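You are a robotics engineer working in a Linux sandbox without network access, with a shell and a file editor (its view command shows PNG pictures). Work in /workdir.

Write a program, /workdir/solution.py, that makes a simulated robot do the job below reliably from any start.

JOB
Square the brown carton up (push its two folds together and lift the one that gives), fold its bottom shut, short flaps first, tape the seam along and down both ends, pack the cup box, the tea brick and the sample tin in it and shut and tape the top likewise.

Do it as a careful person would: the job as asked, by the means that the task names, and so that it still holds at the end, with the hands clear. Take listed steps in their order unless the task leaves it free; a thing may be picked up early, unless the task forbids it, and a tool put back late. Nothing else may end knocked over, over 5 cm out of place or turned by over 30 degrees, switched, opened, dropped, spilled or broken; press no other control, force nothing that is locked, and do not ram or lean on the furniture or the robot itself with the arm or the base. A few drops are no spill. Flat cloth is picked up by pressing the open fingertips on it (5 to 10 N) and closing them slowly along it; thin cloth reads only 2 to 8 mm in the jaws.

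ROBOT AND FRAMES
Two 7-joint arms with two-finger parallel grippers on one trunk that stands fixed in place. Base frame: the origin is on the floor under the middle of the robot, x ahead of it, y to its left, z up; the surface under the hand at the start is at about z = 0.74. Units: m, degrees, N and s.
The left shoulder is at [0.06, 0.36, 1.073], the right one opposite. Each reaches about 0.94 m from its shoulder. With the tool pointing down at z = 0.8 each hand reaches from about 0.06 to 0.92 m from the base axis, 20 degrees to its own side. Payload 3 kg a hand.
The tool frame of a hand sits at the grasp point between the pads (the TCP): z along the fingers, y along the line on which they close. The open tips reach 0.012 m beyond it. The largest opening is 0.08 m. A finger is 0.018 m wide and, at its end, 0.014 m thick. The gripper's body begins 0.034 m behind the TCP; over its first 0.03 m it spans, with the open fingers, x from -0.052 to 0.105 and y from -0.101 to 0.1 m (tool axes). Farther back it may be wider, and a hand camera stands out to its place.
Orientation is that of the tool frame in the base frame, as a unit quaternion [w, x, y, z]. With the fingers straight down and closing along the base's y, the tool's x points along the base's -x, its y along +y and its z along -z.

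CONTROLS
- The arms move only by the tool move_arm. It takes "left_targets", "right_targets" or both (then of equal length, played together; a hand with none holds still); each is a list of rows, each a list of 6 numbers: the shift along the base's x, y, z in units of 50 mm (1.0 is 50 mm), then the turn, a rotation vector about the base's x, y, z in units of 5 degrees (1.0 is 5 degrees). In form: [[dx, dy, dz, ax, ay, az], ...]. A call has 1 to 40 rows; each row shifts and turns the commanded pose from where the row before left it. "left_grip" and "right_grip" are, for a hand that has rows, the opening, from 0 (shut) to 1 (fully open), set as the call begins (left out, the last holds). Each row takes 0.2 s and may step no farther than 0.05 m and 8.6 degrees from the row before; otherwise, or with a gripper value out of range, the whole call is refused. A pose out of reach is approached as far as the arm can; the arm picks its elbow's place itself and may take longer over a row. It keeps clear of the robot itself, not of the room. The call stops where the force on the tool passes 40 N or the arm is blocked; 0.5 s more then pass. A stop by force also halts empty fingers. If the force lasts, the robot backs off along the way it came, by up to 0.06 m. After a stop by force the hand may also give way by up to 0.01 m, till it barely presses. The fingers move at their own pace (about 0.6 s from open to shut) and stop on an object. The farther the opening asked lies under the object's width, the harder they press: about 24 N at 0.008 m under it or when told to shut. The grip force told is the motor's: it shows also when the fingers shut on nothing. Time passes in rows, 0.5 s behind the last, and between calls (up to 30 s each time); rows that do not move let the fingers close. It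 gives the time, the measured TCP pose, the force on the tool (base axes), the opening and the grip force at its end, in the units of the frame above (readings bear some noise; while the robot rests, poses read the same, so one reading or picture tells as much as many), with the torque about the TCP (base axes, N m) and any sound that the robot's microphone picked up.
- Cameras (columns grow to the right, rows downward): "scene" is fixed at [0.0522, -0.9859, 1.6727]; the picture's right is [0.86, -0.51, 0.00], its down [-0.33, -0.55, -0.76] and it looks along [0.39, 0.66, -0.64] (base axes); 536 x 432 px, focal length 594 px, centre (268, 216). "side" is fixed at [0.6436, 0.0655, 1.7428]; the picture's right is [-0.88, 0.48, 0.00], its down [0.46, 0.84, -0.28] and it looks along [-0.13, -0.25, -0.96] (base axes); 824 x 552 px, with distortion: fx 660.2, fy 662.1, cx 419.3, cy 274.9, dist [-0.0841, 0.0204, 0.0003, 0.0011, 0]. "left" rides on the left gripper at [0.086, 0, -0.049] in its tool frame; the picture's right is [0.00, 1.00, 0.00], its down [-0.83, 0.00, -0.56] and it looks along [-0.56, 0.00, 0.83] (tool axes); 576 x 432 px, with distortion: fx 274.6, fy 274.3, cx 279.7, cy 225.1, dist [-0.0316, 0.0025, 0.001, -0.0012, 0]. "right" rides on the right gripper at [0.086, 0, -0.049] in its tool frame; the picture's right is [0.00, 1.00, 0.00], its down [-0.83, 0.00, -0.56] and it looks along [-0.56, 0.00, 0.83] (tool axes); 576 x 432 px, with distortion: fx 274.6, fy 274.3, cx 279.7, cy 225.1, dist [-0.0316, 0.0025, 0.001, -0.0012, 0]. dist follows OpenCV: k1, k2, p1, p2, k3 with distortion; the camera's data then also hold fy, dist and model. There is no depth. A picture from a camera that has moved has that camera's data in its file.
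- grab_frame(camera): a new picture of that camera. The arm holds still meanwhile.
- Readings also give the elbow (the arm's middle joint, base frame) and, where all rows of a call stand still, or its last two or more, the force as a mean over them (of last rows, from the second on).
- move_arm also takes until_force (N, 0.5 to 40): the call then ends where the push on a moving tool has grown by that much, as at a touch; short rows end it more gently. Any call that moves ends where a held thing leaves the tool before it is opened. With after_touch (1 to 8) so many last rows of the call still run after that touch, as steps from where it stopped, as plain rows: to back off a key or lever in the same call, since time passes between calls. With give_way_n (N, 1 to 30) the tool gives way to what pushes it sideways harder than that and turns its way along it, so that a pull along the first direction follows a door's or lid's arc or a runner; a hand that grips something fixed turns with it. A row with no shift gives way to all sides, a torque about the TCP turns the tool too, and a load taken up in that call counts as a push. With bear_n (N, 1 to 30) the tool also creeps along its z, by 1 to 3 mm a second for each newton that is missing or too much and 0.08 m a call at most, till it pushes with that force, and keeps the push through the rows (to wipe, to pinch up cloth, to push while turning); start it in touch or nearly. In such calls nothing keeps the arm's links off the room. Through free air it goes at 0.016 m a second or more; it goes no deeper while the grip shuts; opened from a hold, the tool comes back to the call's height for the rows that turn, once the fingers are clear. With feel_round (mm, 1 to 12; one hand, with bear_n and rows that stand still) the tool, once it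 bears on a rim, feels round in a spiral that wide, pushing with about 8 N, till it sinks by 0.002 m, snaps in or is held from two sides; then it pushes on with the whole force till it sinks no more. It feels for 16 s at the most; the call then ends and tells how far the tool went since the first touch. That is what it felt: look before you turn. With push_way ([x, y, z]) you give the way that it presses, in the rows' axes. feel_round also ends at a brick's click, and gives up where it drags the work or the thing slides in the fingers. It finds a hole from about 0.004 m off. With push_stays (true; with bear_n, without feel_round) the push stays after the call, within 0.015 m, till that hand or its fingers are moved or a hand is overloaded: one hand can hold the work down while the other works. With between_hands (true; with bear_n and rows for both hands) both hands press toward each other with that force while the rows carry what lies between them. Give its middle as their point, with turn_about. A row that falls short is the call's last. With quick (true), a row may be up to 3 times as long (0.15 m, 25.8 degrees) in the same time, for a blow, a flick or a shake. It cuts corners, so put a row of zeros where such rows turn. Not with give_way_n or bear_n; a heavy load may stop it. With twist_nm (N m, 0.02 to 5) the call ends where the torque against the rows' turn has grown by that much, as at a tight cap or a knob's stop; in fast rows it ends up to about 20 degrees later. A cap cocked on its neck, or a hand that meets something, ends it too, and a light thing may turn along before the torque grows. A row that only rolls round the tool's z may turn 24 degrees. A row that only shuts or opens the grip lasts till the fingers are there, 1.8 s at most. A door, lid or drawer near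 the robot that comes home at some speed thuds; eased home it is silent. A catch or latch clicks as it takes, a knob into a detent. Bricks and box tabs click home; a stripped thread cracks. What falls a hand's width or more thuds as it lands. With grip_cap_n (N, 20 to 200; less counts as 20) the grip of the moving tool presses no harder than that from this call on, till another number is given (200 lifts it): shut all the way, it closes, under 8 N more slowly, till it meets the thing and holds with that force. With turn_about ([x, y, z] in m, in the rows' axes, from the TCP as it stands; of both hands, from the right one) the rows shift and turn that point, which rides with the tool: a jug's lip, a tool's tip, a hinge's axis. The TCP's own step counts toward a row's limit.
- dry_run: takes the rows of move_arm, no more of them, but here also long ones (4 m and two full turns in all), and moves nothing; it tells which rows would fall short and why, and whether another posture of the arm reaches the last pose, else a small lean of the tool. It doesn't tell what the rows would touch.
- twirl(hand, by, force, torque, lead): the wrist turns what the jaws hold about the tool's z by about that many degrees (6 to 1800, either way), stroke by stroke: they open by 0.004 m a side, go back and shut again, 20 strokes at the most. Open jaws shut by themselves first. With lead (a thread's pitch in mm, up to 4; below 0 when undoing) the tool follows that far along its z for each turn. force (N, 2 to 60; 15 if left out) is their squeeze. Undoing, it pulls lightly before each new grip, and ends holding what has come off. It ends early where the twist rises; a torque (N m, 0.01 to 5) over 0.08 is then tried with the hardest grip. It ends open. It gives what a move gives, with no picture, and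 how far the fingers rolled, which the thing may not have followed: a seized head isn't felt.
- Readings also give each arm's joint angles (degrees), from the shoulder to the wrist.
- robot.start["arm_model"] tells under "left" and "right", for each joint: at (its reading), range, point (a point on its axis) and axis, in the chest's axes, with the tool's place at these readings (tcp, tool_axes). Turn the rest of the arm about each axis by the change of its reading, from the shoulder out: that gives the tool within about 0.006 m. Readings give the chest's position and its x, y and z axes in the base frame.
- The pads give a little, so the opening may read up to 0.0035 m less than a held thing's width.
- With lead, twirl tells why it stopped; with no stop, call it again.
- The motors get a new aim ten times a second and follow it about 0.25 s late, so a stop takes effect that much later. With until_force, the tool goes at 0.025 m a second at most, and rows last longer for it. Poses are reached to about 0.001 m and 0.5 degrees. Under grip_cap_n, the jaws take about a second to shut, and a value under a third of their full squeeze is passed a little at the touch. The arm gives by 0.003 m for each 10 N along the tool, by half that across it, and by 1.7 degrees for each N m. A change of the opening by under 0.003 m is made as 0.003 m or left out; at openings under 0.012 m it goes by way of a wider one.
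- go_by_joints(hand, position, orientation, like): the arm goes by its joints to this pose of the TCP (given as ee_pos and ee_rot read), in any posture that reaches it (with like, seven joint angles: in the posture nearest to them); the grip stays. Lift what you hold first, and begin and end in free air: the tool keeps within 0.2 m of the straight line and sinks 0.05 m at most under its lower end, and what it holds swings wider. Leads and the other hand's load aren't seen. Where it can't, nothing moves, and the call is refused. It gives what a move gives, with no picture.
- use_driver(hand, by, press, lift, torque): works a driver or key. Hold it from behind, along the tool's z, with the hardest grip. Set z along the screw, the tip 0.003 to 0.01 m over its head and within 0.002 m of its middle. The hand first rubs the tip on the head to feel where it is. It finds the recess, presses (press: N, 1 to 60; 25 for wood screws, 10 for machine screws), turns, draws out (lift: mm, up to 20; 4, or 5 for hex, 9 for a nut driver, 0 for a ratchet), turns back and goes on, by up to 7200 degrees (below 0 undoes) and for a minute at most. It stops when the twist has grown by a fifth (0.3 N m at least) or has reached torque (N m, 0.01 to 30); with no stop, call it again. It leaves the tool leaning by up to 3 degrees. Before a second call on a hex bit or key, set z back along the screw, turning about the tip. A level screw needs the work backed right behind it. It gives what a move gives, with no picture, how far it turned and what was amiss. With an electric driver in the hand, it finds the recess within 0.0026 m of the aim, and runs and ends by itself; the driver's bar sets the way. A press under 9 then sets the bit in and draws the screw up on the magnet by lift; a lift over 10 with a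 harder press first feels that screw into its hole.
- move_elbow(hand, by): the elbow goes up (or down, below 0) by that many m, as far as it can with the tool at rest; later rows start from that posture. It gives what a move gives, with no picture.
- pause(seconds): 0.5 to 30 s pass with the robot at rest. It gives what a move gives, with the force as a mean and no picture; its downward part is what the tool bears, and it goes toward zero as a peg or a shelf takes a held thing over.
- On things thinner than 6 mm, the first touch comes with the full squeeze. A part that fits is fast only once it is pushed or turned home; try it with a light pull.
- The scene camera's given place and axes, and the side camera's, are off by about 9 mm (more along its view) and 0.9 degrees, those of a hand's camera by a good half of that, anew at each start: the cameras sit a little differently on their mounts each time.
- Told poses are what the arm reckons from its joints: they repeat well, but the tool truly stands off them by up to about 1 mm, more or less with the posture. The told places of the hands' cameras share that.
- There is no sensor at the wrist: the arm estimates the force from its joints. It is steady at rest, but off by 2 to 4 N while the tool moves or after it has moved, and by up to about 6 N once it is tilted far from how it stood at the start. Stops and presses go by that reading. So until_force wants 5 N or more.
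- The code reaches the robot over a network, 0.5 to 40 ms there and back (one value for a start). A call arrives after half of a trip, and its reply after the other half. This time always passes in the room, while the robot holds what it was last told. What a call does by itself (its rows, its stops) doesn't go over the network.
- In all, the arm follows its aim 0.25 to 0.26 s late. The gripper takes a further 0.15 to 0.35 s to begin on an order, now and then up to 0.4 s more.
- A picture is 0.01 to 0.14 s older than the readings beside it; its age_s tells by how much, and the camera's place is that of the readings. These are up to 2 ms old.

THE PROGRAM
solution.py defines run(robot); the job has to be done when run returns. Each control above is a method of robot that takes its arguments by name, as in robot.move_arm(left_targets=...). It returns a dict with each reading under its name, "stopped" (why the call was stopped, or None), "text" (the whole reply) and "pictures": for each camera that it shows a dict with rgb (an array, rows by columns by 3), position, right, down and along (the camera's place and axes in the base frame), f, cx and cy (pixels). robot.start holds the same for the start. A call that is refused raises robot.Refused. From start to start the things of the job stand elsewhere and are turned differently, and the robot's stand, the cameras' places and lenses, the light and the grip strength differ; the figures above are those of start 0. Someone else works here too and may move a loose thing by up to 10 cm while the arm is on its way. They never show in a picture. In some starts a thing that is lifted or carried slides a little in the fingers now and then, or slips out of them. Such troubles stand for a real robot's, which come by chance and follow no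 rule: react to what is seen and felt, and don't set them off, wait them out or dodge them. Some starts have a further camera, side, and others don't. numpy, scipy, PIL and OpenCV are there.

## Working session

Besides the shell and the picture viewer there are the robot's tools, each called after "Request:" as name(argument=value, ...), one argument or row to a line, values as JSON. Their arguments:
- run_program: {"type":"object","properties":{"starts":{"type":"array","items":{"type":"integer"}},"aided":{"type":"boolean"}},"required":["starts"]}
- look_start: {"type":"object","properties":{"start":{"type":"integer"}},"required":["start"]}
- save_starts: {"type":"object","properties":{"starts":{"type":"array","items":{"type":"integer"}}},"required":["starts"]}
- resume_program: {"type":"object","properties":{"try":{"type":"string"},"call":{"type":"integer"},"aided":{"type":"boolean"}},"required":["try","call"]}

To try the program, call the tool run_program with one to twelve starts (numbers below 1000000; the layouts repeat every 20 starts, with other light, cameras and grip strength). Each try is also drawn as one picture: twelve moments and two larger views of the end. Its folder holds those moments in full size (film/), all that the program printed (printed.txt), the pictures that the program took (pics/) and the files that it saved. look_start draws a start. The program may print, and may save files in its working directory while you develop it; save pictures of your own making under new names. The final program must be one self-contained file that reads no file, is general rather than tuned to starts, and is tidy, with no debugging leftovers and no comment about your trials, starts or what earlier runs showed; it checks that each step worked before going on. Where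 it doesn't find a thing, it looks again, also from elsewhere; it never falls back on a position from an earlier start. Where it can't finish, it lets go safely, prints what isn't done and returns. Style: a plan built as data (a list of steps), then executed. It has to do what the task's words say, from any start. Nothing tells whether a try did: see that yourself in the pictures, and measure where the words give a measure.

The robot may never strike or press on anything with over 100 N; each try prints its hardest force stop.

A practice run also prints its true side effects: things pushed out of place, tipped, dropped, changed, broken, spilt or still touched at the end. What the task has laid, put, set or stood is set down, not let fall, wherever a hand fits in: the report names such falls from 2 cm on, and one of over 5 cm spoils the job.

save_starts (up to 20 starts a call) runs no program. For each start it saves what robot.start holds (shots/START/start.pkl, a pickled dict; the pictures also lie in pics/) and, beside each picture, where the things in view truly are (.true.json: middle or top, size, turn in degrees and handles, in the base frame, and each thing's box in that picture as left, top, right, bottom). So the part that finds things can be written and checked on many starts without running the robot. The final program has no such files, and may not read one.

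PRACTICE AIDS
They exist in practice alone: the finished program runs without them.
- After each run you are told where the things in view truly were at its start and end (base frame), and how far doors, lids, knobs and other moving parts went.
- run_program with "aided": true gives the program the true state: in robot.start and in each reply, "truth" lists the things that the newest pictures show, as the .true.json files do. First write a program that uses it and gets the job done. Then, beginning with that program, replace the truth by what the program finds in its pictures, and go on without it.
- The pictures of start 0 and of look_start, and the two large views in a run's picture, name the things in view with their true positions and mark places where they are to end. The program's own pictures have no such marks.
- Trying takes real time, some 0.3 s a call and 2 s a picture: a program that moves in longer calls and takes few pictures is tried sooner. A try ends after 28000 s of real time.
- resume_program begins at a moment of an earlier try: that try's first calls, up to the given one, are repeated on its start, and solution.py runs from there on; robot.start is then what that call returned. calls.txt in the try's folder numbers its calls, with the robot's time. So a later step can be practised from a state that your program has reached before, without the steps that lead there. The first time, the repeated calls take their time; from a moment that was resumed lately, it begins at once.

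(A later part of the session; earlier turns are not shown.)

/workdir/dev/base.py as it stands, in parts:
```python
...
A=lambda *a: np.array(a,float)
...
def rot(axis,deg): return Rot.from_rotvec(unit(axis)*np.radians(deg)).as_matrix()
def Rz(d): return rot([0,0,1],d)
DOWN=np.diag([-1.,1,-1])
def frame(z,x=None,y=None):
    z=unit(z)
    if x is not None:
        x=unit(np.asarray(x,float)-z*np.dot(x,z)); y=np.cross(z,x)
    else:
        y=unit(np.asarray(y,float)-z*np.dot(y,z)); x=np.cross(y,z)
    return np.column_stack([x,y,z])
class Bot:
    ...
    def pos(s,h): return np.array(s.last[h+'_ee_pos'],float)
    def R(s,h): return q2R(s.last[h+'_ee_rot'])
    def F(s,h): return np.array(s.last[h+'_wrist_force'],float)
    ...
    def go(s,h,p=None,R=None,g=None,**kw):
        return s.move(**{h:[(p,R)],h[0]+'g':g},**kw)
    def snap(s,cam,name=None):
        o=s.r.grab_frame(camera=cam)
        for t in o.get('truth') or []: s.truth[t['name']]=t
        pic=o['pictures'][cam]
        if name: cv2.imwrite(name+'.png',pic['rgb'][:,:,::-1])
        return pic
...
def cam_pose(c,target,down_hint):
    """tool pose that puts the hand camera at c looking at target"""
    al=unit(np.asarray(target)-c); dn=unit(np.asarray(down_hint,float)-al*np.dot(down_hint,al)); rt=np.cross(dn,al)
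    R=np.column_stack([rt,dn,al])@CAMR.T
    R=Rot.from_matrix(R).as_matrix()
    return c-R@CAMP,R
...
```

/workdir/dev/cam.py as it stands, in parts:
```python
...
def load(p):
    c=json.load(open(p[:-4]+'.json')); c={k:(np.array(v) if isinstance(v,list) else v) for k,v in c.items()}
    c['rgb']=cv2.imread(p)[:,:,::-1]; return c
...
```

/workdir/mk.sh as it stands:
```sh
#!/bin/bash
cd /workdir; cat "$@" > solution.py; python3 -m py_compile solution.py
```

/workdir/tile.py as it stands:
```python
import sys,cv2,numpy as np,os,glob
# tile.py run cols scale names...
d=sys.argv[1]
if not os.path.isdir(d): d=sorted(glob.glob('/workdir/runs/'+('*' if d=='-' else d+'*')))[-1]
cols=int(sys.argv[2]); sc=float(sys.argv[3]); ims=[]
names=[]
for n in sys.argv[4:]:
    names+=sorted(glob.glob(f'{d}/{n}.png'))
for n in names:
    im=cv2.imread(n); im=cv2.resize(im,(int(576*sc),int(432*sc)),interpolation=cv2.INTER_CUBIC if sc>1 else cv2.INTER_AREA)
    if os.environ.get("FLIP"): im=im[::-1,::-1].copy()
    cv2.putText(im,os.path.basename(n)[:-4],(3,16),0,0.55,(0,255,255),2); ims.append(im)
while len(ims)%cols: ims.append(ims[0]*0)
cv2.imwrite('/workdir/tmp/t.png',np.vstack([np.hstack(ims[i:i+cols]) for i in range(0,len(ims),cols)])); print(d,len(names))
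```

View /workdir/tmp/t.png

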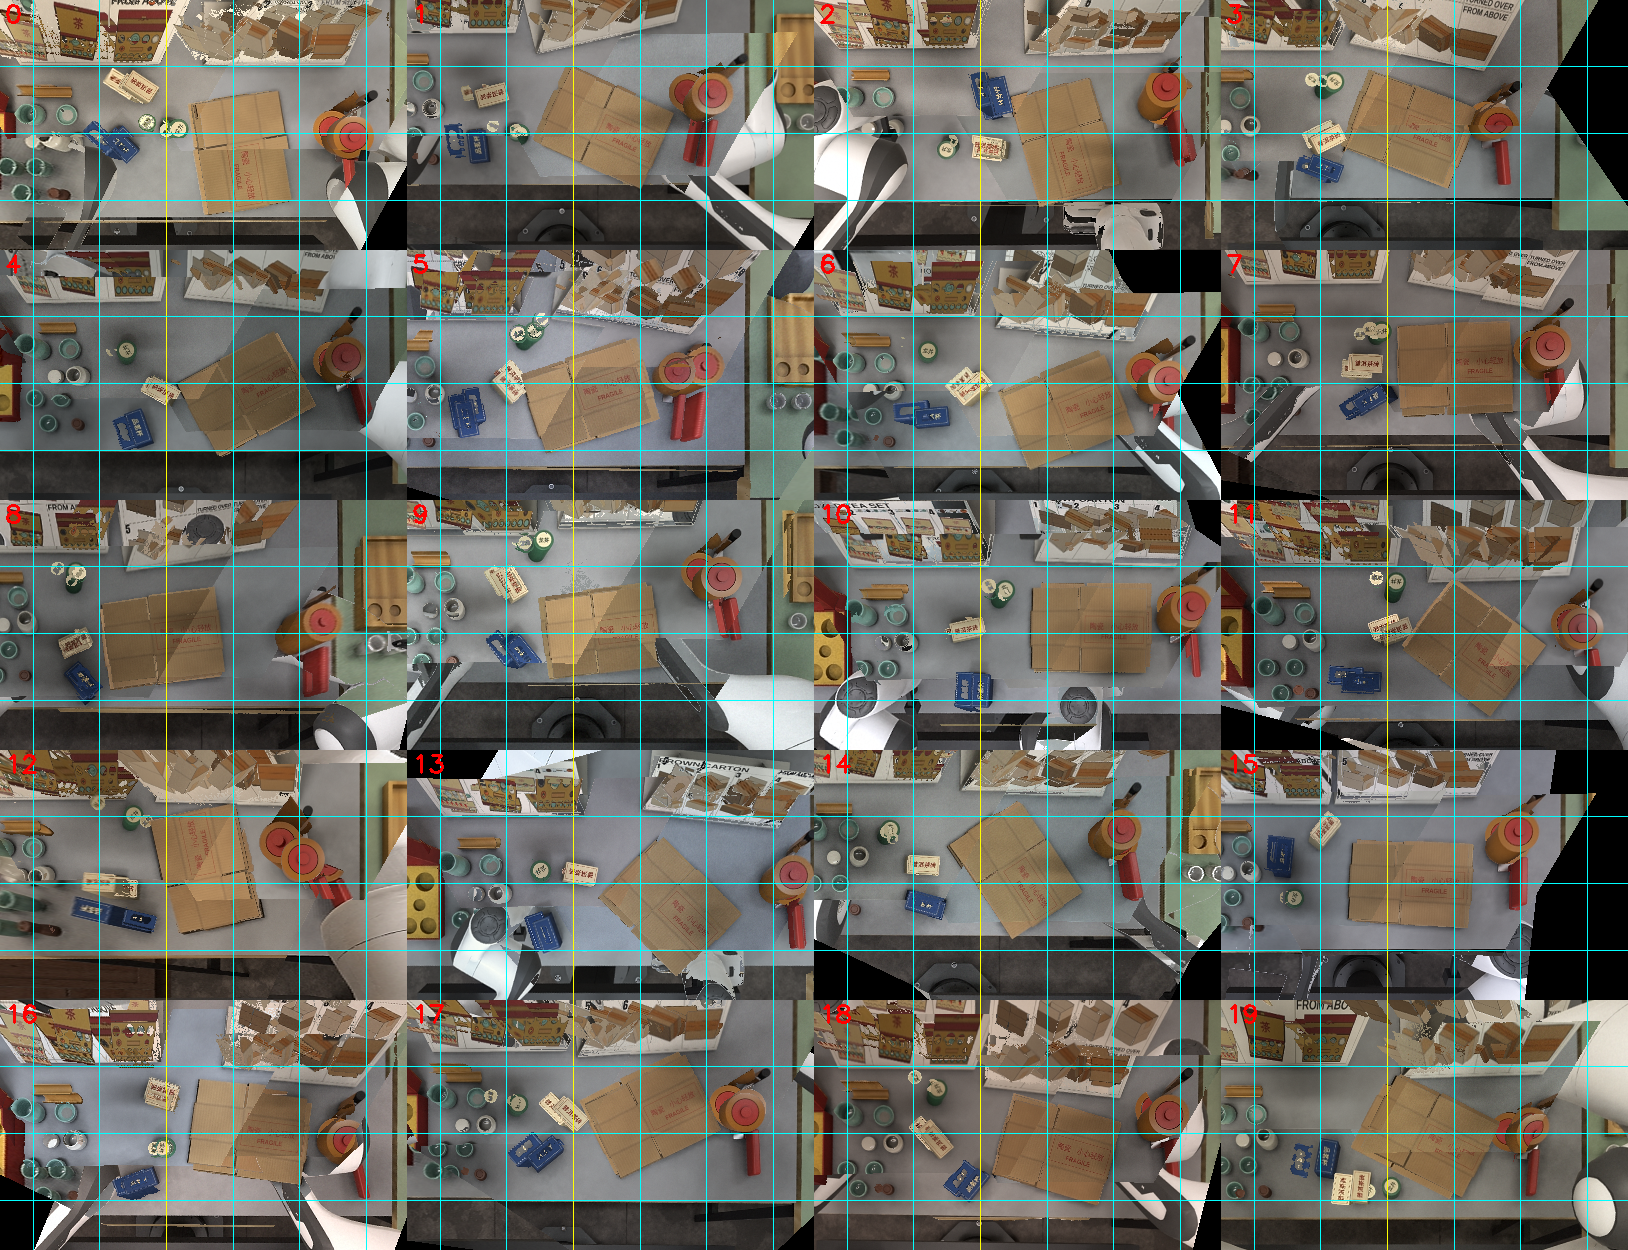

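```bash
cd /workdir
cat > dev/e5.py <<'E'
def run(robot):
    b=Bot(robot); z=A(0,0,1)
    P=A(0.5,-0.26,0.74)
    b.go('right',P+z*0.15,DOWN,g=0.0)
    def probe(name,R,h0):
        b.go('right',P+z*0.15); b.go('right',P+z*0.15,R); b.go('right',P+z*h0)
        b.go('right',P-z*0.0,until_force=6,step=0.002)
        n=b.R('right').T@(-z)
        print(name,'n',np.round(n,3),'support %.4f'%(b.pos('right')[2]-0.74),'Fz %.1f'%b.F('right')[2])
    for a in (0,20,40,50,60,70):
        probe('back%d'%a,rot([1,0,0],a)@frame(-z,x=A(0,1,0)),0.05)
    for a in (20,30,45):
        probe('cam%d'%a,rot([1,0,0],a)@frame(-z,x=A(0,-1,0)),0.075)
    for a in (15,25,35,50,65):
        probe('end%d'%a,rot([1,0,0],a)@DOWN,0.02+a*0.0012)
    b.go('right',A(0.5,-0.12,1.0),DOWN,g=0.3)
    b.go('left',*cam_pose(A(0.5,0.2,1.05),A(0.5,-0.12,1.05),A(0,0,1)),g=1)
    b.snap('left','h0'); b.go('right',None,Rz(90)@DOWN); b.snap('left','h1')
E
./mk.sh dev/base.py dev/e5.py
```

```text
(no output)
```

Request:
run_program(
  starts=[8],
)

```text
start 8: the program ran to its end; ended at 110 s after 62 calls; force stops 1, the hardest at 40 N; side effects: none; picture: runs/013_start8/film.png
truly, at the start (base frame, m): brown carton middle [0.483, 0.077, 0.742], turned -83.0 degrees; cup box middle [0.354, 0.257, 0.762], turned 41.0 degrees; brown carton inside top [0.434, 0.071, 0.813], turned -83.0 degrees; tea brick middle [0.47, 0.273, 0.753], turned 115.0 degrees; sample tin middle [0.657, 0.276, 0.762], turned -41.0 degrees; brown carton back wall middle [0.501, -0.062, 0.751], turned to 178.0 degrees (shut 90.0, open 0.0); brown carton back bottom flap middle [0.41, -0.073, 0.751], turned to 0.0 degrees (shut 90.0, open 0.0); brown carton back top flap middle [0.591, -0.05, 0.751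], turned to 0.0 degrees (shut 90.0, open 0.0); brown carton front bottom flap middle [0.392, 0.065, 0.742], turned to 0.0 degrees (shut 90.0, open 0.0); brown carton left wall middle [0.479, 0.107, 0.748], turned to 2.0 degrees (shut 90.0, open 0.0); brown carton left bottom flap middle [0.392, 0.096, 0.748], turned to 0.0 degrees (shut 90.0, open 0.0); brown carton front top flap middle [0.573, 0.089, 0.742], turned to 0.0 degrees (shut 90.0, open 0.0); small caddy middle [0.523, 0.415, 0.765], turned 90.0 degrees; clay lid rest middle [0.37, 0.425, 0.753], turned 90.0 degrees; brown carton left top flap middle [0.566, 0.118, 0.748], turned to 0.0 degrees (shut 90.0, open 0.0); celadon cup middle [0.445, 0.47, 0.755], turned 90.0 degrees
truly, at the end (base frame, m): brown carton middle [0.483, 0.077, 0.742], turned -83.0 degrees; cup box middle [0.354, 0.257, 0.762], turned 41.0 degrees; brown carton inside top [0.434, 0.071, 0.813], turned -83.0 degrees; tea brick middle [0.47, 0.273, 0.753], turned 115.0 degrees; sample tin middle [0.657, 0.276, 0.762], turned -41.0 degrees; brown carton back wall middle [0.501, -0.062, 0.751], turned to 178.0 degrees (shut 90.0, open 0.0); brown carton right wall middle [0.505, -0.092, 0.744], turned to 2.0 degrees (shut 90.0, open 0.0); brown carton back bottom flap middle [0.41, -0.073, 0.751], turned to 0.0 degrees (shut 90.0, open 0.0); brown carton right bottom flap middle [0.418, -0.103, 0.744], turned to -0.0 degrees (shut 90.0, open 0.0); brown carton right top flap middle [0.591, -0.08, 0.744], turned to -0.0 degrees (shut 90.0, open 0.0); brown carton back top flap middle [0.591, -0.05, 0.751], turned to 0.0 degrees (shut 90.0, open 0.0); brown carton front bottom flap middle [0.392, 0.065, 0.742], turned to 0.0 degrees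 (shut 90.0, open 0.0); brown carton left wall middle [0.479, 0.107, 0.748], turned to 2.0 degrees (shut 90.0, open 0.0); brown carton front top flap middle [0.573, 0.089, 0.742], turned to 0.0 degrees (shut 90.0, open 0.0); brown carton left bottom flap middle [0.392, 0.096, 0.748], turned to 0.0 degrees (shut 90.0, open 0.0); brown carton left top flap middle [0.566, 0.118, 0.748], turned to 0.0 degrees (shut 90.0, open 0.0)
truly, parts that move: brown carton back wall turns from 90 (shut) to 0 (open) degrees: 178 at the start, 178 to 178 on the way, 178 at the end; brown carton back bottom flap turns from 90 (shut) to 0 (open) degrees: 0 at the start, 0 to 0 on the way, 0 at the end; brown carton back top flap turns from 90 (shut) to 0 (open) degrees: 0 at the start, 0 to 0 on the way, 0 at the end; brown carton front bottom flap turns from 90 (shut) to 0 (open) degrees: 0 at the start, 0 to 0 on the way, 0 at the end; brown carton left wall turns from 90 (shut) to 0 (open) degrees: 2 at the start, 2 to 2 on the way, 2 at the end; brown carton left bottom flap turns from 90 (shut) to 0 (open) degrees: 0 at the start, 0 to 0 on the way, 0 at the end; brown carton front top flap turns from 90 (shut) to 0 (open) degrees: 0 at the start, 0 to 0 on the way, 0 at the end; brown carton left top flap turns from 90 (shut) to 0 (open) degrees: 0 at the start, 0 to 0 on the way, 0 at the end
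back0 n [-0.001  0.001  1.   ] support 0.0124 Fz -0.5
back20 n [-0.34  0.    0.94] support 0.0145 Fz -3.0
back40 n [-0.639 -0.004  0.77 ] support 0.0315 Fz -2.3
back50 n [-0.758  0.006  0.652] support 0.0382 Fz -2.1
back60 n [-0.866  0.001  0.5  ] support 0.0360 Fz -2.5
  STOP stopped in row 3 (right hand): the force on the tool passed its limit at 40 N (the readings are from after the
back70 n [-0.926 -0.011  0.377] support 0.0520 Fz 2.3
cam20 n [ 0.327 -0.002  0.945] support 0.0325 Fz -1.5
cam30 n [0.49  0.005 0.872] support 0.0502 Fz 0.1
cam45 n [0.699 0.002 0.715] support 0.0738 Fz -3.3
end15 n [-0.003 -0.26   0.966] support 0.0155 Fz -0.8
end25 n [ 0.003 -0.422  0.907] support 0.0174 Fz -0.3
end35 n [-0.001 -0.572  0.82 ] support 0.0248 Fz -0.6
end50 n [ 0.002 -0.767  0.642] support 0.0630 Fz -1.1
end65 n [ 0.004 -0.903  0.43 ] support 0.0896 Fz 0.7
```

```bash
cd /workdir; FLIP=1 python3 tile.py - 2 1.3 'h?'
```

```text
/workdir/runs/013_start8 2
```

View /workdir/tmp/t.png

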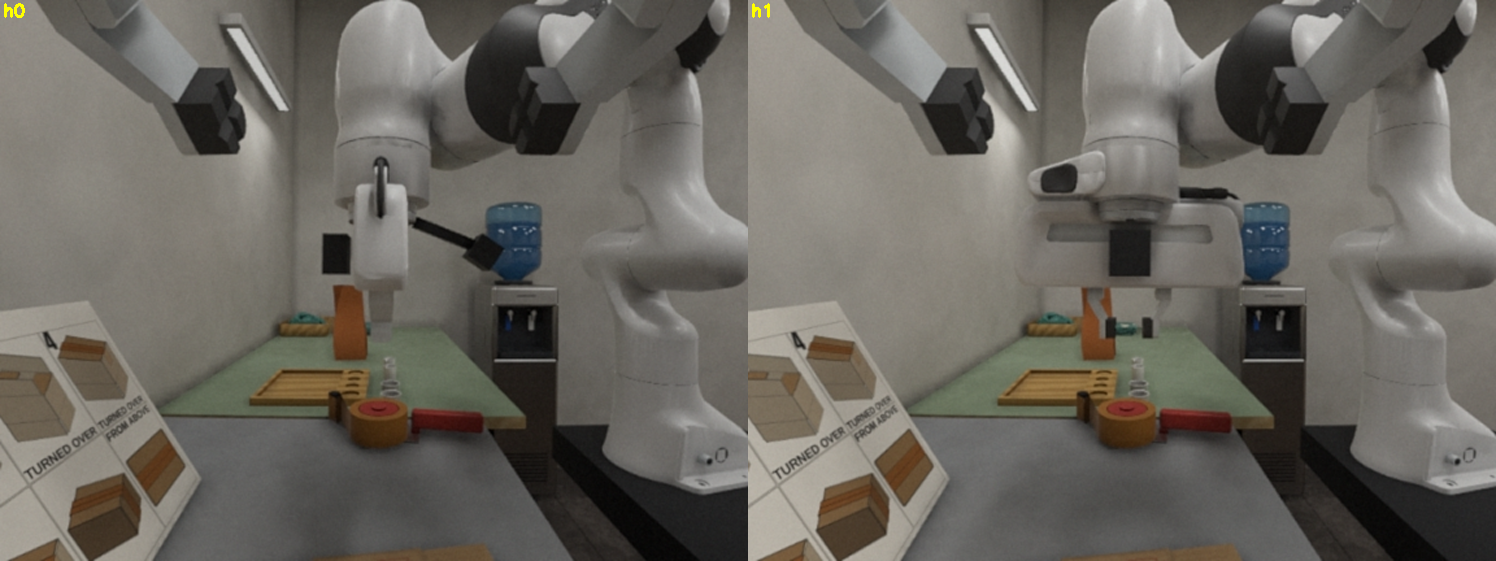

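```bash
cd /workdir; ls; cat dev/base.py; cat dev/e3.py; ls runs | tail -5
```

```text
__pycache__
dev
mk.sh
pics
runs
shots
solution.py
start0
tile.py
tmp
import numpy as np, cv2, json, time, os
from scipy.spatial.transform import Rotation as Rot
np.set_printoptions(precision=4, suppress=True, linewidth=200)
A=lambda *a: np.array(a,float)
def unit(v):
    v=np.asarray(v,float); return v/np.linalg.norm(v)
def q2R(q): return Rot.from_quat([q[1],q[2],q[3],q[0]]).as_matrix()
def R2q(R):
    q=Rot.from_matrix(R).as_quat(); return [float(q[3]),float(q[0]),float(q[1]),float(q[2])]
def rot(axis,deg): return Rot.from_rotvec(unit(axis)*np.radians(deg)).as_matrix()
def Rz(d): return rot([0,0,1],d)
DOWN=np.diag([-1.,1,-1])
def frame(z,x=None,y=None):
    z=unit(z)
    if x is not None:
        x=unit(np.asarray(x,float)-z*np.dot(x,z)); y=np.cross(z,x)
    else:
        y=unit(np.asarray(y,float)-z*np.dot(y,z)); x=np.cross(y,z)
    return np.column_stack([x,y,z])
class Bot:
    def __init__(s,robot):
        s.r=robot; s.last=robot.start; s.n=0; s.truth={}; s.upd(robot.start)
    def upd(s,o):
        s.last=o
        for t in o.get('truth') or []:
            s.truth[t['name']]=t
        return o
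    def pos(s,h): return np.array(s.last[h+'_ee_pos'],float)
    def R(s,h): return q2R(s.last[h+'_ee_rot'])
    def F(s,h): return np.array(s.last[h+'_wrist_force'],float)
    def q(s,h): return np.array(s.last[h+'_joint angles'],float)
    def rows(s,p,R,way,step=0.04,ang=7.):
        out=[]
        for p2,R2 in way:
            p2=p if p2 is None else np.asarray(p2,float); R2=R if R2 is None else R2
            d=p2-p; w=np.degrees(Rot.from_matrix(R2@R.T).as_rotvec())
            n=max(1,int(np.ceil(max(np.linalg.norm(d)/step,np.linalg.norm(w)/ang)-1e-6)))
            out+=[list(map(float,np.r_[d/n/0.05,w/n/5]))]*n
            p,R=p2,R2
        return out
    def move(s,left=None,right=None,lg=None,rg=None,step=0.04,ang=7.,**kw):
        rows={}
        for h,w in (('left',left),('right',right)):
            if w is not None: rows[h]=s.rows(s.pos(h),s.R(h),w,step,ang)
        n=max(len(v) for v in rows.values())
        for h in rows: rows[h]=rows[h]+[[0.]*6]*(n-len(rows[h]))
        for i in range(0,n,40):
            a={h+'_targets':v[i:i+40] for h,v in rows.items()}
            if lg is not None: a['left_grip']=lg
            if rg is not None: a['right_grip']=rg
            o=s.upd(s.r.move_arm(**a,**kw))
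            if o['stopped']:
                if 'as was asked' not in o['stopped']: print('  STOP',o['stopped'][:110])
                break
        return o
    def go(s,h,p=None,R=None,g=None,**kw):
        return s.move(**{h:[(p,R)],h[0]+'g':g},**kw)
    def snap(s,cam,name=None):
        o=s.r.grab_frame(camera=cam)
        for t in o.get('truth') or []: s.truth[t['name']]=t
        pic=o['pictures'][cam]
        if name: cv2.imwrite(name+'.png',pic['rgb'][:,:,::-1])
        return pic
    def show(s,tag='',hands=('left','right')):
        print(f"{tag} t={s.last['clock']}",*[f"{h[0]}: p{s.pos(h)} F{np.round(s.F(h),1)} w{s.last[h+'_grip_width']} q{np.round(s.q(h))}" for h in hands])
CAMP=A(0.086,0,-0.049); CAMR=np.column_stack([A(0,1,0),A(-0.826,0,-0.5636),A(-0.5636,0,0.826)])
def cam_pose(c,target,down_hint):
    """tool pose that puts the hand camera at c looking at target"""
    al=unit(np.asarray(target)-c); dn=unit(np.asarray(down_hint,float)-al*np.dot(down_hint,al)); rt=np.cross(dn,al)
    R=np.column_stack([rt,dn,al])@CAMR.T
    R=Rot.from_matrix(R).as_matrix()
    return c-R@CAMP,R
def ang(b,o=None,gun=False):
    T={t['name']:t for t in (o or b.last).get('truth') or []}
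    s=' '.join(''.join(w[0] for w in k.split()[2:])+'=%g'%t['now'] for k,t in sorted(T.items()) if 'now' in t and 'carton' in k and (abs(t['now'])>0.9) and 'back wall' not in k and 'left wall' not in k)
    c=T.get('brown carton')
    if c: s+=f" | c{c['centre']} y{c['yaw']} t{c['tilt']}"
    for k,t in T.items():
        if 'tape' in k and 'gun' not in k: s+=' | '+str({a:v for a,v in t.items() if a not in('box',)})
        if 'gun' in k and gun: s+=f" | g{t['centre']} y{t['yaw']} t{t['tilt']}"
    return s
def run(robot):
    b=Bot(robot)
    c=b.truth['brown carton']; C=A(*c['centre']); yw=np.radians(c['yaw']); u=A(np.cos(yw),np.sin(yw),0); z=A(0,0,1); v=np.cross(z,u)
    T=0.74; C[2]=T
    P=lambda a,h,s=0: C+u*a+z*h+v*s
    def pr(t):
        print(t,*[f"{h[0]} u{np.dot(b.pos(h)-C,u):.4f} z{b.pos(h)[2]-T:.4f} Fu{np.dot(b.F(h),u):.1f} Fz{b.F(h)[2]:.1f}" for h in('left','right')],ang(b))
    RL=frame(-z+u*0.105,x=-u); RR=frame(-z,x=u)
    b.move(left=[(P(-0.118,0.12),RL)],right=[(P(0.265,0.12),RR)],lg=0.6,rg=0.6)
    b.snap('side')
    b.go('left',P(-0.112,0.018)); b.go('right',P(0.258,0.02))
    b.go('left',P(-0.112,0.0),until_force=6,step=0.002)
    o=b.go('right',P(0.22,0.02),until_force=8,step=0.003)
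    def step(du,dz,dl=0,n=1):
        o=b.upd(robot.move_arm(right_targets=[list((u*du+z*dz)/0.05/n)+[0,0,0]]*n,left_targets=[list((u*dl)/0.05/n)+[0,0,0]]*n)); pr('%.1f %.1f'%(du*1e3,dz*1e3)); return o
    step(-0.012,0,0.012,3)
    th0=2
    for th,rel in [(8,0.0),(15,0.005),(25,0.004),(35,0.002),(45,0.001),(55,0),(62,0),(70,0),(78,0)]:
        a,a0=np.radians(th),np.radians(th0); th0=th
        if step(0.14*(np.cos(a)-np.cos(a0))+rel,0.14*(np.sin(a)-np.sin(a0))-(0.006 if th==25 else 0),-rel,3)['stopped']: break
        if th>30 and np.linalg.norm(b.F('right'))>15: break
    b.snap('left','l1')
    for i in range(5): step(0.015,0)
    b.upd(robot.pause(seconds=10)); pr('wait')
    b.snap('right','r1')
009_start15
010_start15
011_start15
012_start15
013_start8
```

```bash
cd /workdir; cat dev/e4.py; cat dev/cam.py; cat tile.py; cat mk.sh; ls shots/15 shots/15/pics; cat shots/15/pics/000_side.true.json | head -120
```

```text
def run(robot):
    b=Bot(robot); z=A(0,0,1)
    b.go('right',A(0.45,-0.33,1.0),DOWN); b.snap('right')
    b.snap('scene')
    g=b.truth['red tape gun']; Rg=Rz(g['yaw']); O=A(*g['centre'])-Rg@A(-0.1415,0.0505,0)
    G=A(-0.187,0.034,0); TG=DOWN
    p=O+Rg@G
    b.go('right',p+z*0.1,Rg@TG,g=0.6); b.go('right',p)
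    b.go('right',g=0.0,grip_cap_n=200); b.upd(robot.pause(seconds=1))
    b.go('right',p+z*0.12,step=0.02)
    def gun(o,psi,yaw=0):
        R=Rz(yaw)@rot([0,1,0],psi)@rot([1,0,0],90)
        return o+R@G,R@TG
    b.go('right',p+z*0.25)
    b.go('left',*cam_pose(A(0.56,0.21,0.90),A(0.54,0.03,0.80),A(0,-1,1)),g=1)
    def pr(o): print(b.F('right'),b.last['right_torque'][1],(o['stopped'] or '')[:10],ang(b,gun=True)[-34:],[k for k in o if k not in robot.start and 'allow' not in k and 'stopped' not in k])
    for k,(psi,n) in enumerate(((40,3),(10,7),(70,7))):
        b.go('right',*gun(A(0.52,0.032,0.85),psi))
        b.go('right',*gun(A(0.52,0.032,0.775),psi))
        b.go('right',*gun(A(0.52,0.032,0.74),psi),until_force=7,step=0.002)
        pr(b.upd(robot.move_arm(right_targets=[[0,0,-0.04,0,0,0]]*n)))
        b.upd(robot.pause(seconds=2))
        pr(b.upd(robot.move_arm(right_targets=[[-0.1,0,0,0,0,0]]*8)))
        b.snap('left','a%d0'%k)
        pr(b.upd(robot.move_arm(right_targets=[[-0.1,0,0,0,0,0]]*8)))
        b.snap('left','a%d1'%k)
        pr(b.upd(robot.move_arm(right_targets=[[0,0,0.2,0,0,0]]*4)))
        b.snap('left','a%d2'%k)
import numpy as np, cv2, json
def load(p):
    c=json.load(open(p[:-4]+'.json')); c={k:(np.array(v) if isinstance(v,list) else v) for k,v in c.items()}
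    c['rgb']=cv2.imread(p)[:,:,::-1]; return c
def project(c,P):
    P=np.asarray(P,float)-c['position']; Z=P@c['along']; x=P@c['right']/Z; y=P@c['down']/Z
    if 'dist' in c:
        k1,k2,p1,p2,k3=c['dist']; r2=x*x+y*y; g=1+k1*r2+k2*r2**2+k3*r2**3
        x,y=x*g+2*p1*x*y+p2*(r2+2*x*x),y*g+p1*(r2+2*y*y)+2*p2*x*y
    return np.stack([c['f']*x+c['cx'],c.get('fy',c['f'])*y+c['cy']],-1)
def ortho(c,x0,x1,y0,y1,z,res):
    xs=np.arange(x0,x1,res); ys=np.arange(y1,y0,-res)
    X,Y=np.meshgrid(xs,ys); uv=project(c,np.stack([X,Y,X*0+z],-1)).astype(np.float32)
    return cv2.remap(np.ascontiguousarray(c['rgb']),uv[...,0],uv[...,1],cv2.INTER_CUBIC)
import sys,cv2,numpy as np,os,glob
# tile.py run cols scale names...
d=sys.argv[1]
if not os.path.isdir(d): d=sorted(glob.glob('/workdir/runs/'+('*' if d=='-' else d+'*')))[-1]
cols=int(sys.argv[2]); sc=float(sys.argv[3]); ims=[]
names=[]
for n in sys.argv[4:]:
    names+=sorted(glob.glob(f'{d}/{n}.png'))
for n in names:
    im=cv2.imread(n); im=cv2.resize(im,(int(576*sc),int(432*sc)),interpolation=cv2.INTER_CUBIC if sc>1 else cv2.INTER_AREA)
    if os.environ.get("FLIP"): im=im[::-1,::-1].copy()
    cv2.putText(im,os.path.basename(n)[:-4],(3,16),0,0.55,(0,255,255),2); ims.append(im)
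while len(ims)%cols: ims.append(ims[0]*0)
cv2.imwrite('/workdir/tmp/t.png',np.vstack([np.hstack(ims[i:i+cols]) for i in range(0,len(ims),cols)])); print(d,len(names))
#!/bin/bash
cd /workdir; cat "$@" > solution.py; python3 -m py_compile solution.py
shots/15:
pics
start.pkl

shots/15/pics:
000_left.json
000_left.png
000_left.true.json
000_right.json
000_right.png
000_right.true.json
000_scene.json
000_scene.png
000_scene.true.json
000_side.json
000_side.png
000_side.true.json
{"time_s": 0.0, "things": [{"name": "brown carton", "centre": [0.5, 0.002, 0.742], "size": [0.2, 0.111, 0.004], "yaw": -93.0, "tilt": 0, "foot_top_z": [0.74, 0.743], "box": [359, 236, 434, 329]}, {"name": "cup box", "centre": [0.567, 0.316, 0.762], "size": [0.1, 0.054, 0.044], "yaw": -6.0, "tilt": 0, "foot_top_z": [0.74, 0.784], "box": [337, 452, 405, 494]}, {"name": "brown carton inside", "top": [0.451, 0.004, 0.813], "size": [0.188, 0.128], "yaw": -93.0}, {"name": "tea brick", "centre": [0.655, 0.188, 0.753], "size": [0.09, 0.052, 0.026], "yaw": 141.0, "tilt": 0, "foot_top_z": [0.74, 0.766], "box": [271, 362, 341, 424]}, {"name": "sample tin", "centre": [0.442, 0.283, 0.762], "size": [0.055, 0.055, 0.044], "yaw": 162.0, "tilt": 0, "foot_top_z": [0.74, 0.784], "box": [439, 421, 473, 462]}, {"name": "small caddy", "centre": [0.523, 0.415, 0.765], "size": [0.055, 0.055, 0.05], "yaw": 90.0, "tilt": 0, "foot_top_z": [0.74, 0.79]}, {"name": "clay lid rest", "centre": [0.37, 0.425, 0.753], "size": [0.034, 0.034, 0.026], "yaw": 90.0, "tilt": 0, "foot_top_z": [0.74, 0.766]}, {"name": "celadon cup", "centre": [0.445, 0.47, 0.755], "size": [0.051, 0.051, 0.029], "yaw": 90.0, "tilt": 0, "foot_top_z": [0.74, 0.769]}, {"name": "celadon strainer", "centre": [0.605, 0.445, 0.752], "size": [0.059, 0.059, 0.024], "yaw":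 90.0, "tilt": 0, "foot_top_z": [0.74, 0.764], "box": [335, 542, 376, 566]}, {"name": "brown carton back bottom flap", "centre": [0.401, -0.133, 0.751], "handles": [[0.372, -0.164, 0.751]], "moves": "turns", "axis": [-0.06, -1.0, 0.0], "pivot": [0.437, -0.135, 0.751], "now": 0.0, "shut_open": [90.0, 0.0], "box": [422, 118, 460, 234]}, {"name": "caddy stopper", "centre": [0.523, 0.49, 0.751], "size": [0.041, 0.041, 0.022], "yaw": 90.0, "tilt": 0, "foot_top_z": [0.74, 0.762]}, {"name": "brown carton front bottom flap", "centre": [0.409, 0.007, 0.742], "handles": [[0.384, 0.041, 0.742]], "moves": "turns", "axis": [0.06, 1.0, 0.0], "pivot": [0.445, 0.005, 0.742], "now": 0.0, "shut_open": [90.0, 0.0], "box": [428, 232, 478, 322]}, {"name": "brown carton left bottom flap", "centre": [0.415, 0.037, 0.748], "handles": [[0.386, 0.016, 0.749]], "moves": "turns", "axis": [-0.06, -1.0, 0.03], "pivot": [0.45, 0.035, 0.748], "now": 0.0, "shut_open": [90.0, 0.0], "box": [426, 235, 476, 322]}, {"name": "brown carton back wall", "centre": [0.492, -0.138, 0.751], "moves": "turns", "axis": [-1.0, 0.06, 0.0], "pivot": [0.487, -0.238, 0.749], "now": 178.0, "shut_open": [90.0, 0.0], "box": [353, 115, 430, 240]}, {"name": "brown carton right bottom flap", "centre": [0.403, -0.163, 0.744], "handles": [[0.377, -0.139, 0.743]], "moves": "turns", "axis": [0.06, 1.0, -0.03], "pivot": [0.439, -0.165, 0.744], "now": -0.0, "shut_open": [90.0, 0.0]}, {"name": "brown carton left wall", "centre": [0.502, 0.032, 0.748], "moves": "turns", "axis": [-1.0, 0.06, 0.0], "pivot": [0.498, -0.038, 0.749], "now": 2.0, "shut_open": [90.0, 0.0], "box": [360, 235, 431, 328]}]}
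```

```bash
cd /workdir; ls start0 start0/pics; python3 - <<'E'
import pickle
s=pickle.load(open('shots/15/start.pkl','rb'))
print([k for k in s])
print(s['text'][:1500] if 'text' in s else '')
print(s['arm_model']['right'])
E
```

```text
start0:
pics

start0/pics:
000_left.json
000_left.png
000_right.json
000_right.png
000_scene.json
000_scene.png
000_side.json
000_side.png
['stopped', 'text', 'clock', 'left_ee_pos', 'left_ee_rot', 'left_wrist_force', 'left_torque', 'left_grip_width', 'left_grip_force', 'left_joint angles', 'left_elbow', 'right_ee_pos', 'right_ee_rot', 'right_wrist_force', 'right_torque', 'right_grip_width', 'right_grip_force', 'right_joint angles', 'right_elbow', 'chest position', 'chest axes', 'pictures', 'arm_model']
clock: 0.0
left_ee_pos: [0.4864, 0.3006, 1.0034]
left_ee_rot: [0.0, -0.001, 1.0, 0.0]
left_wrist_force: [0.0, 0.0, 0.0]
left_torque: [0.0, 0.0, 0.0]
left_grip_width: 0.08
left_grip_force: 0.1
left_joint angles: [3.4, -14.9, 4.6, 145.8, 1.5, 49.1, 6.8]
left_elbow: [0.058, 0.354, 1.3999]
right_ee_pos: [0.407, -0.0541, 1.0565]
right_ee_rot: [0.0, 0.0, 1.0, 0.0]
right_wrist_force: [0.0, 0.0, 0.0]
right_torque: [0.0, 0.0, 0.0]
right_grip_width: 0.08
right_grip_force: 0.2
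right_joint angles: [35.1, -13.7, 6.0, 136.0, 1.7, 57.6, 40.0]
right_elbow: [0.0592, -0.35, 1.3992]
chest position: [-0.0001, 0.0, 1.0731]
chest axes: [[1.0, 0.0004, 0.0], [-0.0004, 1.0, 0.0], [0.0, 0.0, 1.0]]
{'at': [35.15, -13.67, 5.98, 135.98, 1.68, 57.63, 40.05], 'range': [[-164.0, 164.0], [-99.0, 99.0], [-164.0, 164.0], [6.0, 174.0], [-164.0, 164.0], [-33.0, 179.0], [-209.0, 119.0]], 'point': [[0.06, -0.36, 0.0], [0.06, -0.36, 0.0], [-0.0011, -0.403, 0.307], [0.0592, -0.3501, 0.3264], [0.3396, -0.111, 0.1905], [0.3396, -0.111, 0.1905], [0.407, -0.0544, 0.0835]], 'axis': [[0.0, 0.0, 1.0], [-0.5757, 0.8177, 0.0], [-0.1932, -0.136, 0.9717], [-0.6554, 0.7549, -0.0246], [0.6464, 0.5437, -0.5353], [-0.6437, 0.7653, 0.0001], [0.0, 0.0001, -1.0]], 'slides': [False, False, False, False, False, False, False], 'tcp': [0.407, -0.0544, -0.0165], 'tool_axes': [[-1.0, -0.0003, 0.0], [-0.0003, 1.0, 0.0001], [0.0, 0.0001, -1.0]]}
```

View /workdir/shots/15/pics/000_side.png

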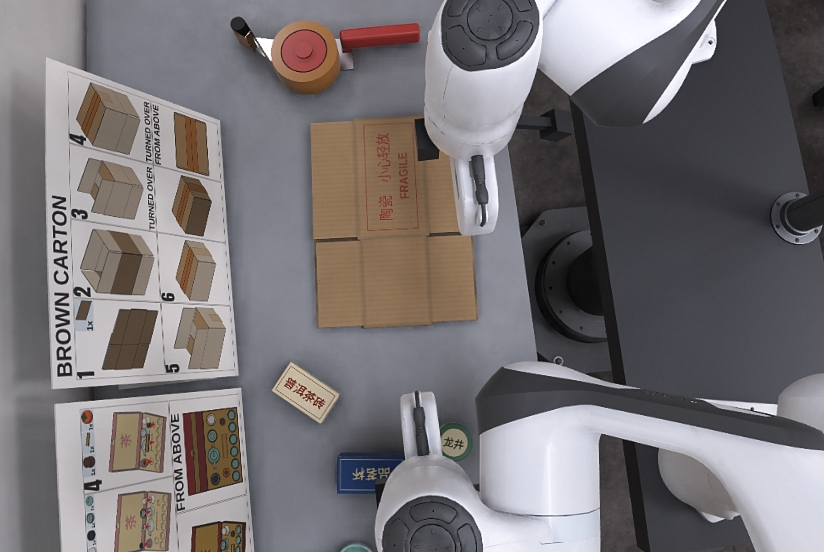

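View /workdir/start0/pics/000_scene.png

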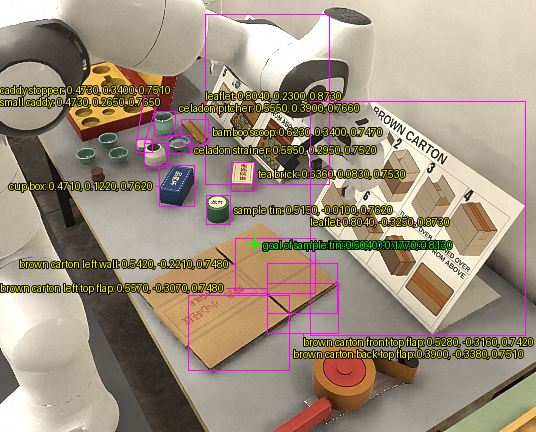

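```bash
cd /workdir; cat dev/e5.py; cat runs/013_start8/printed.txt | head -40; ls runs/013_start8
```

```text
def run(robot):
    b=Bot(robot); z=A(0,0,1)
    P=A(0.5,-0.26,0.74)
    b.go('right',P+z*0.15,DOWN,g=0.0)
    def probe(name,R,h0):
        b.go('right',P+z*0.15); b.go('right',P+z*0.15,R); b.go('right',P+z*h0)
        b.go('right',P-z*0.0,until_force=6,step=0.002)
        n=b.R('right').T@(-z)
        print(name,'n',np.round(n,3),'support %.4f'%(b.pos('right')[2]-0.74),'Fz %.1f'%b.F('right')[2])
    for a in (0,20,40,50,60,70):
        probe('back%d'%a,rot([1,0,0],a)@frame(-z,x=A(0,1,0)),0.05)
    for a in (20,30,45):
        probe('cam%d'%a,rot([1,0,0],a)@frame(-z,x=A(0,-1,0)),0.075)
    for a in (15,25,35,50,65):
        probe('end%d'%a,rot([1,0,0],a)@DOWN,0.02+a*0.0012)
    b.go('right',A(0.5,-0.12,1.0),DOWN,g=0.3)
    b.go('left',*cam_pose(A(0.5,0.2,1.05),A(0.5,-0.12,1.05),A(0,0,1)),g=1)
    b.snap('left','h0'); b.go('right',None,Rz(90)@DOWN); b.snap('left','h1')
back0 n [-0.001  0.001  1.   ] support 0.0124 Fz -0.5
back20 n [-0.34  0.    0.94] support 0.0145 Fz -3.0
back40 n [-0.639 -0.004  0.77 ] support 0.0315 Fz -2.3
back50 n [-0.758  0.006  0.652] support 0.0382 Fz -2.1
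back60 n [-0.866  0.001  0.5  ] support 0.0360 Fz -2.5
  STOP stopped in row 3 (right hand): the force on the tool passed its limit at 40 N (the readings are from after the
back70 n [-0.926 -0.011  0.377] support 0.0520 Fz 2.3
cam20 n [ 0.327 -0.002  0.945] support 0.0325 Fz -1.5
cam30 n [0.49  0.005 0.872] support 0.0502 Fz 0.1
cam45 n [0.699 0.002 0.715] support 0.0738 Fz -3.3
end15 n [-0.003 -0.26   0.966] support 0.0155 Fz -0.8
end25 n [ 0.003 -0.422  0.907] support 0.0174 Fz -0.3
end35 n [-0.001 -0.572  0.82 ] support 0.0248 Fz -0.6
end50 n [ 0.002 -0.767  0.642] support 0.0630 Fz -1.1
end65 n [ 0.004 -0.903  0.43 ] support 0.0896 Fz 0.7
calls.txt
film
film.png
h0.png
h1.png
pics
printed.txt
solution.py
```

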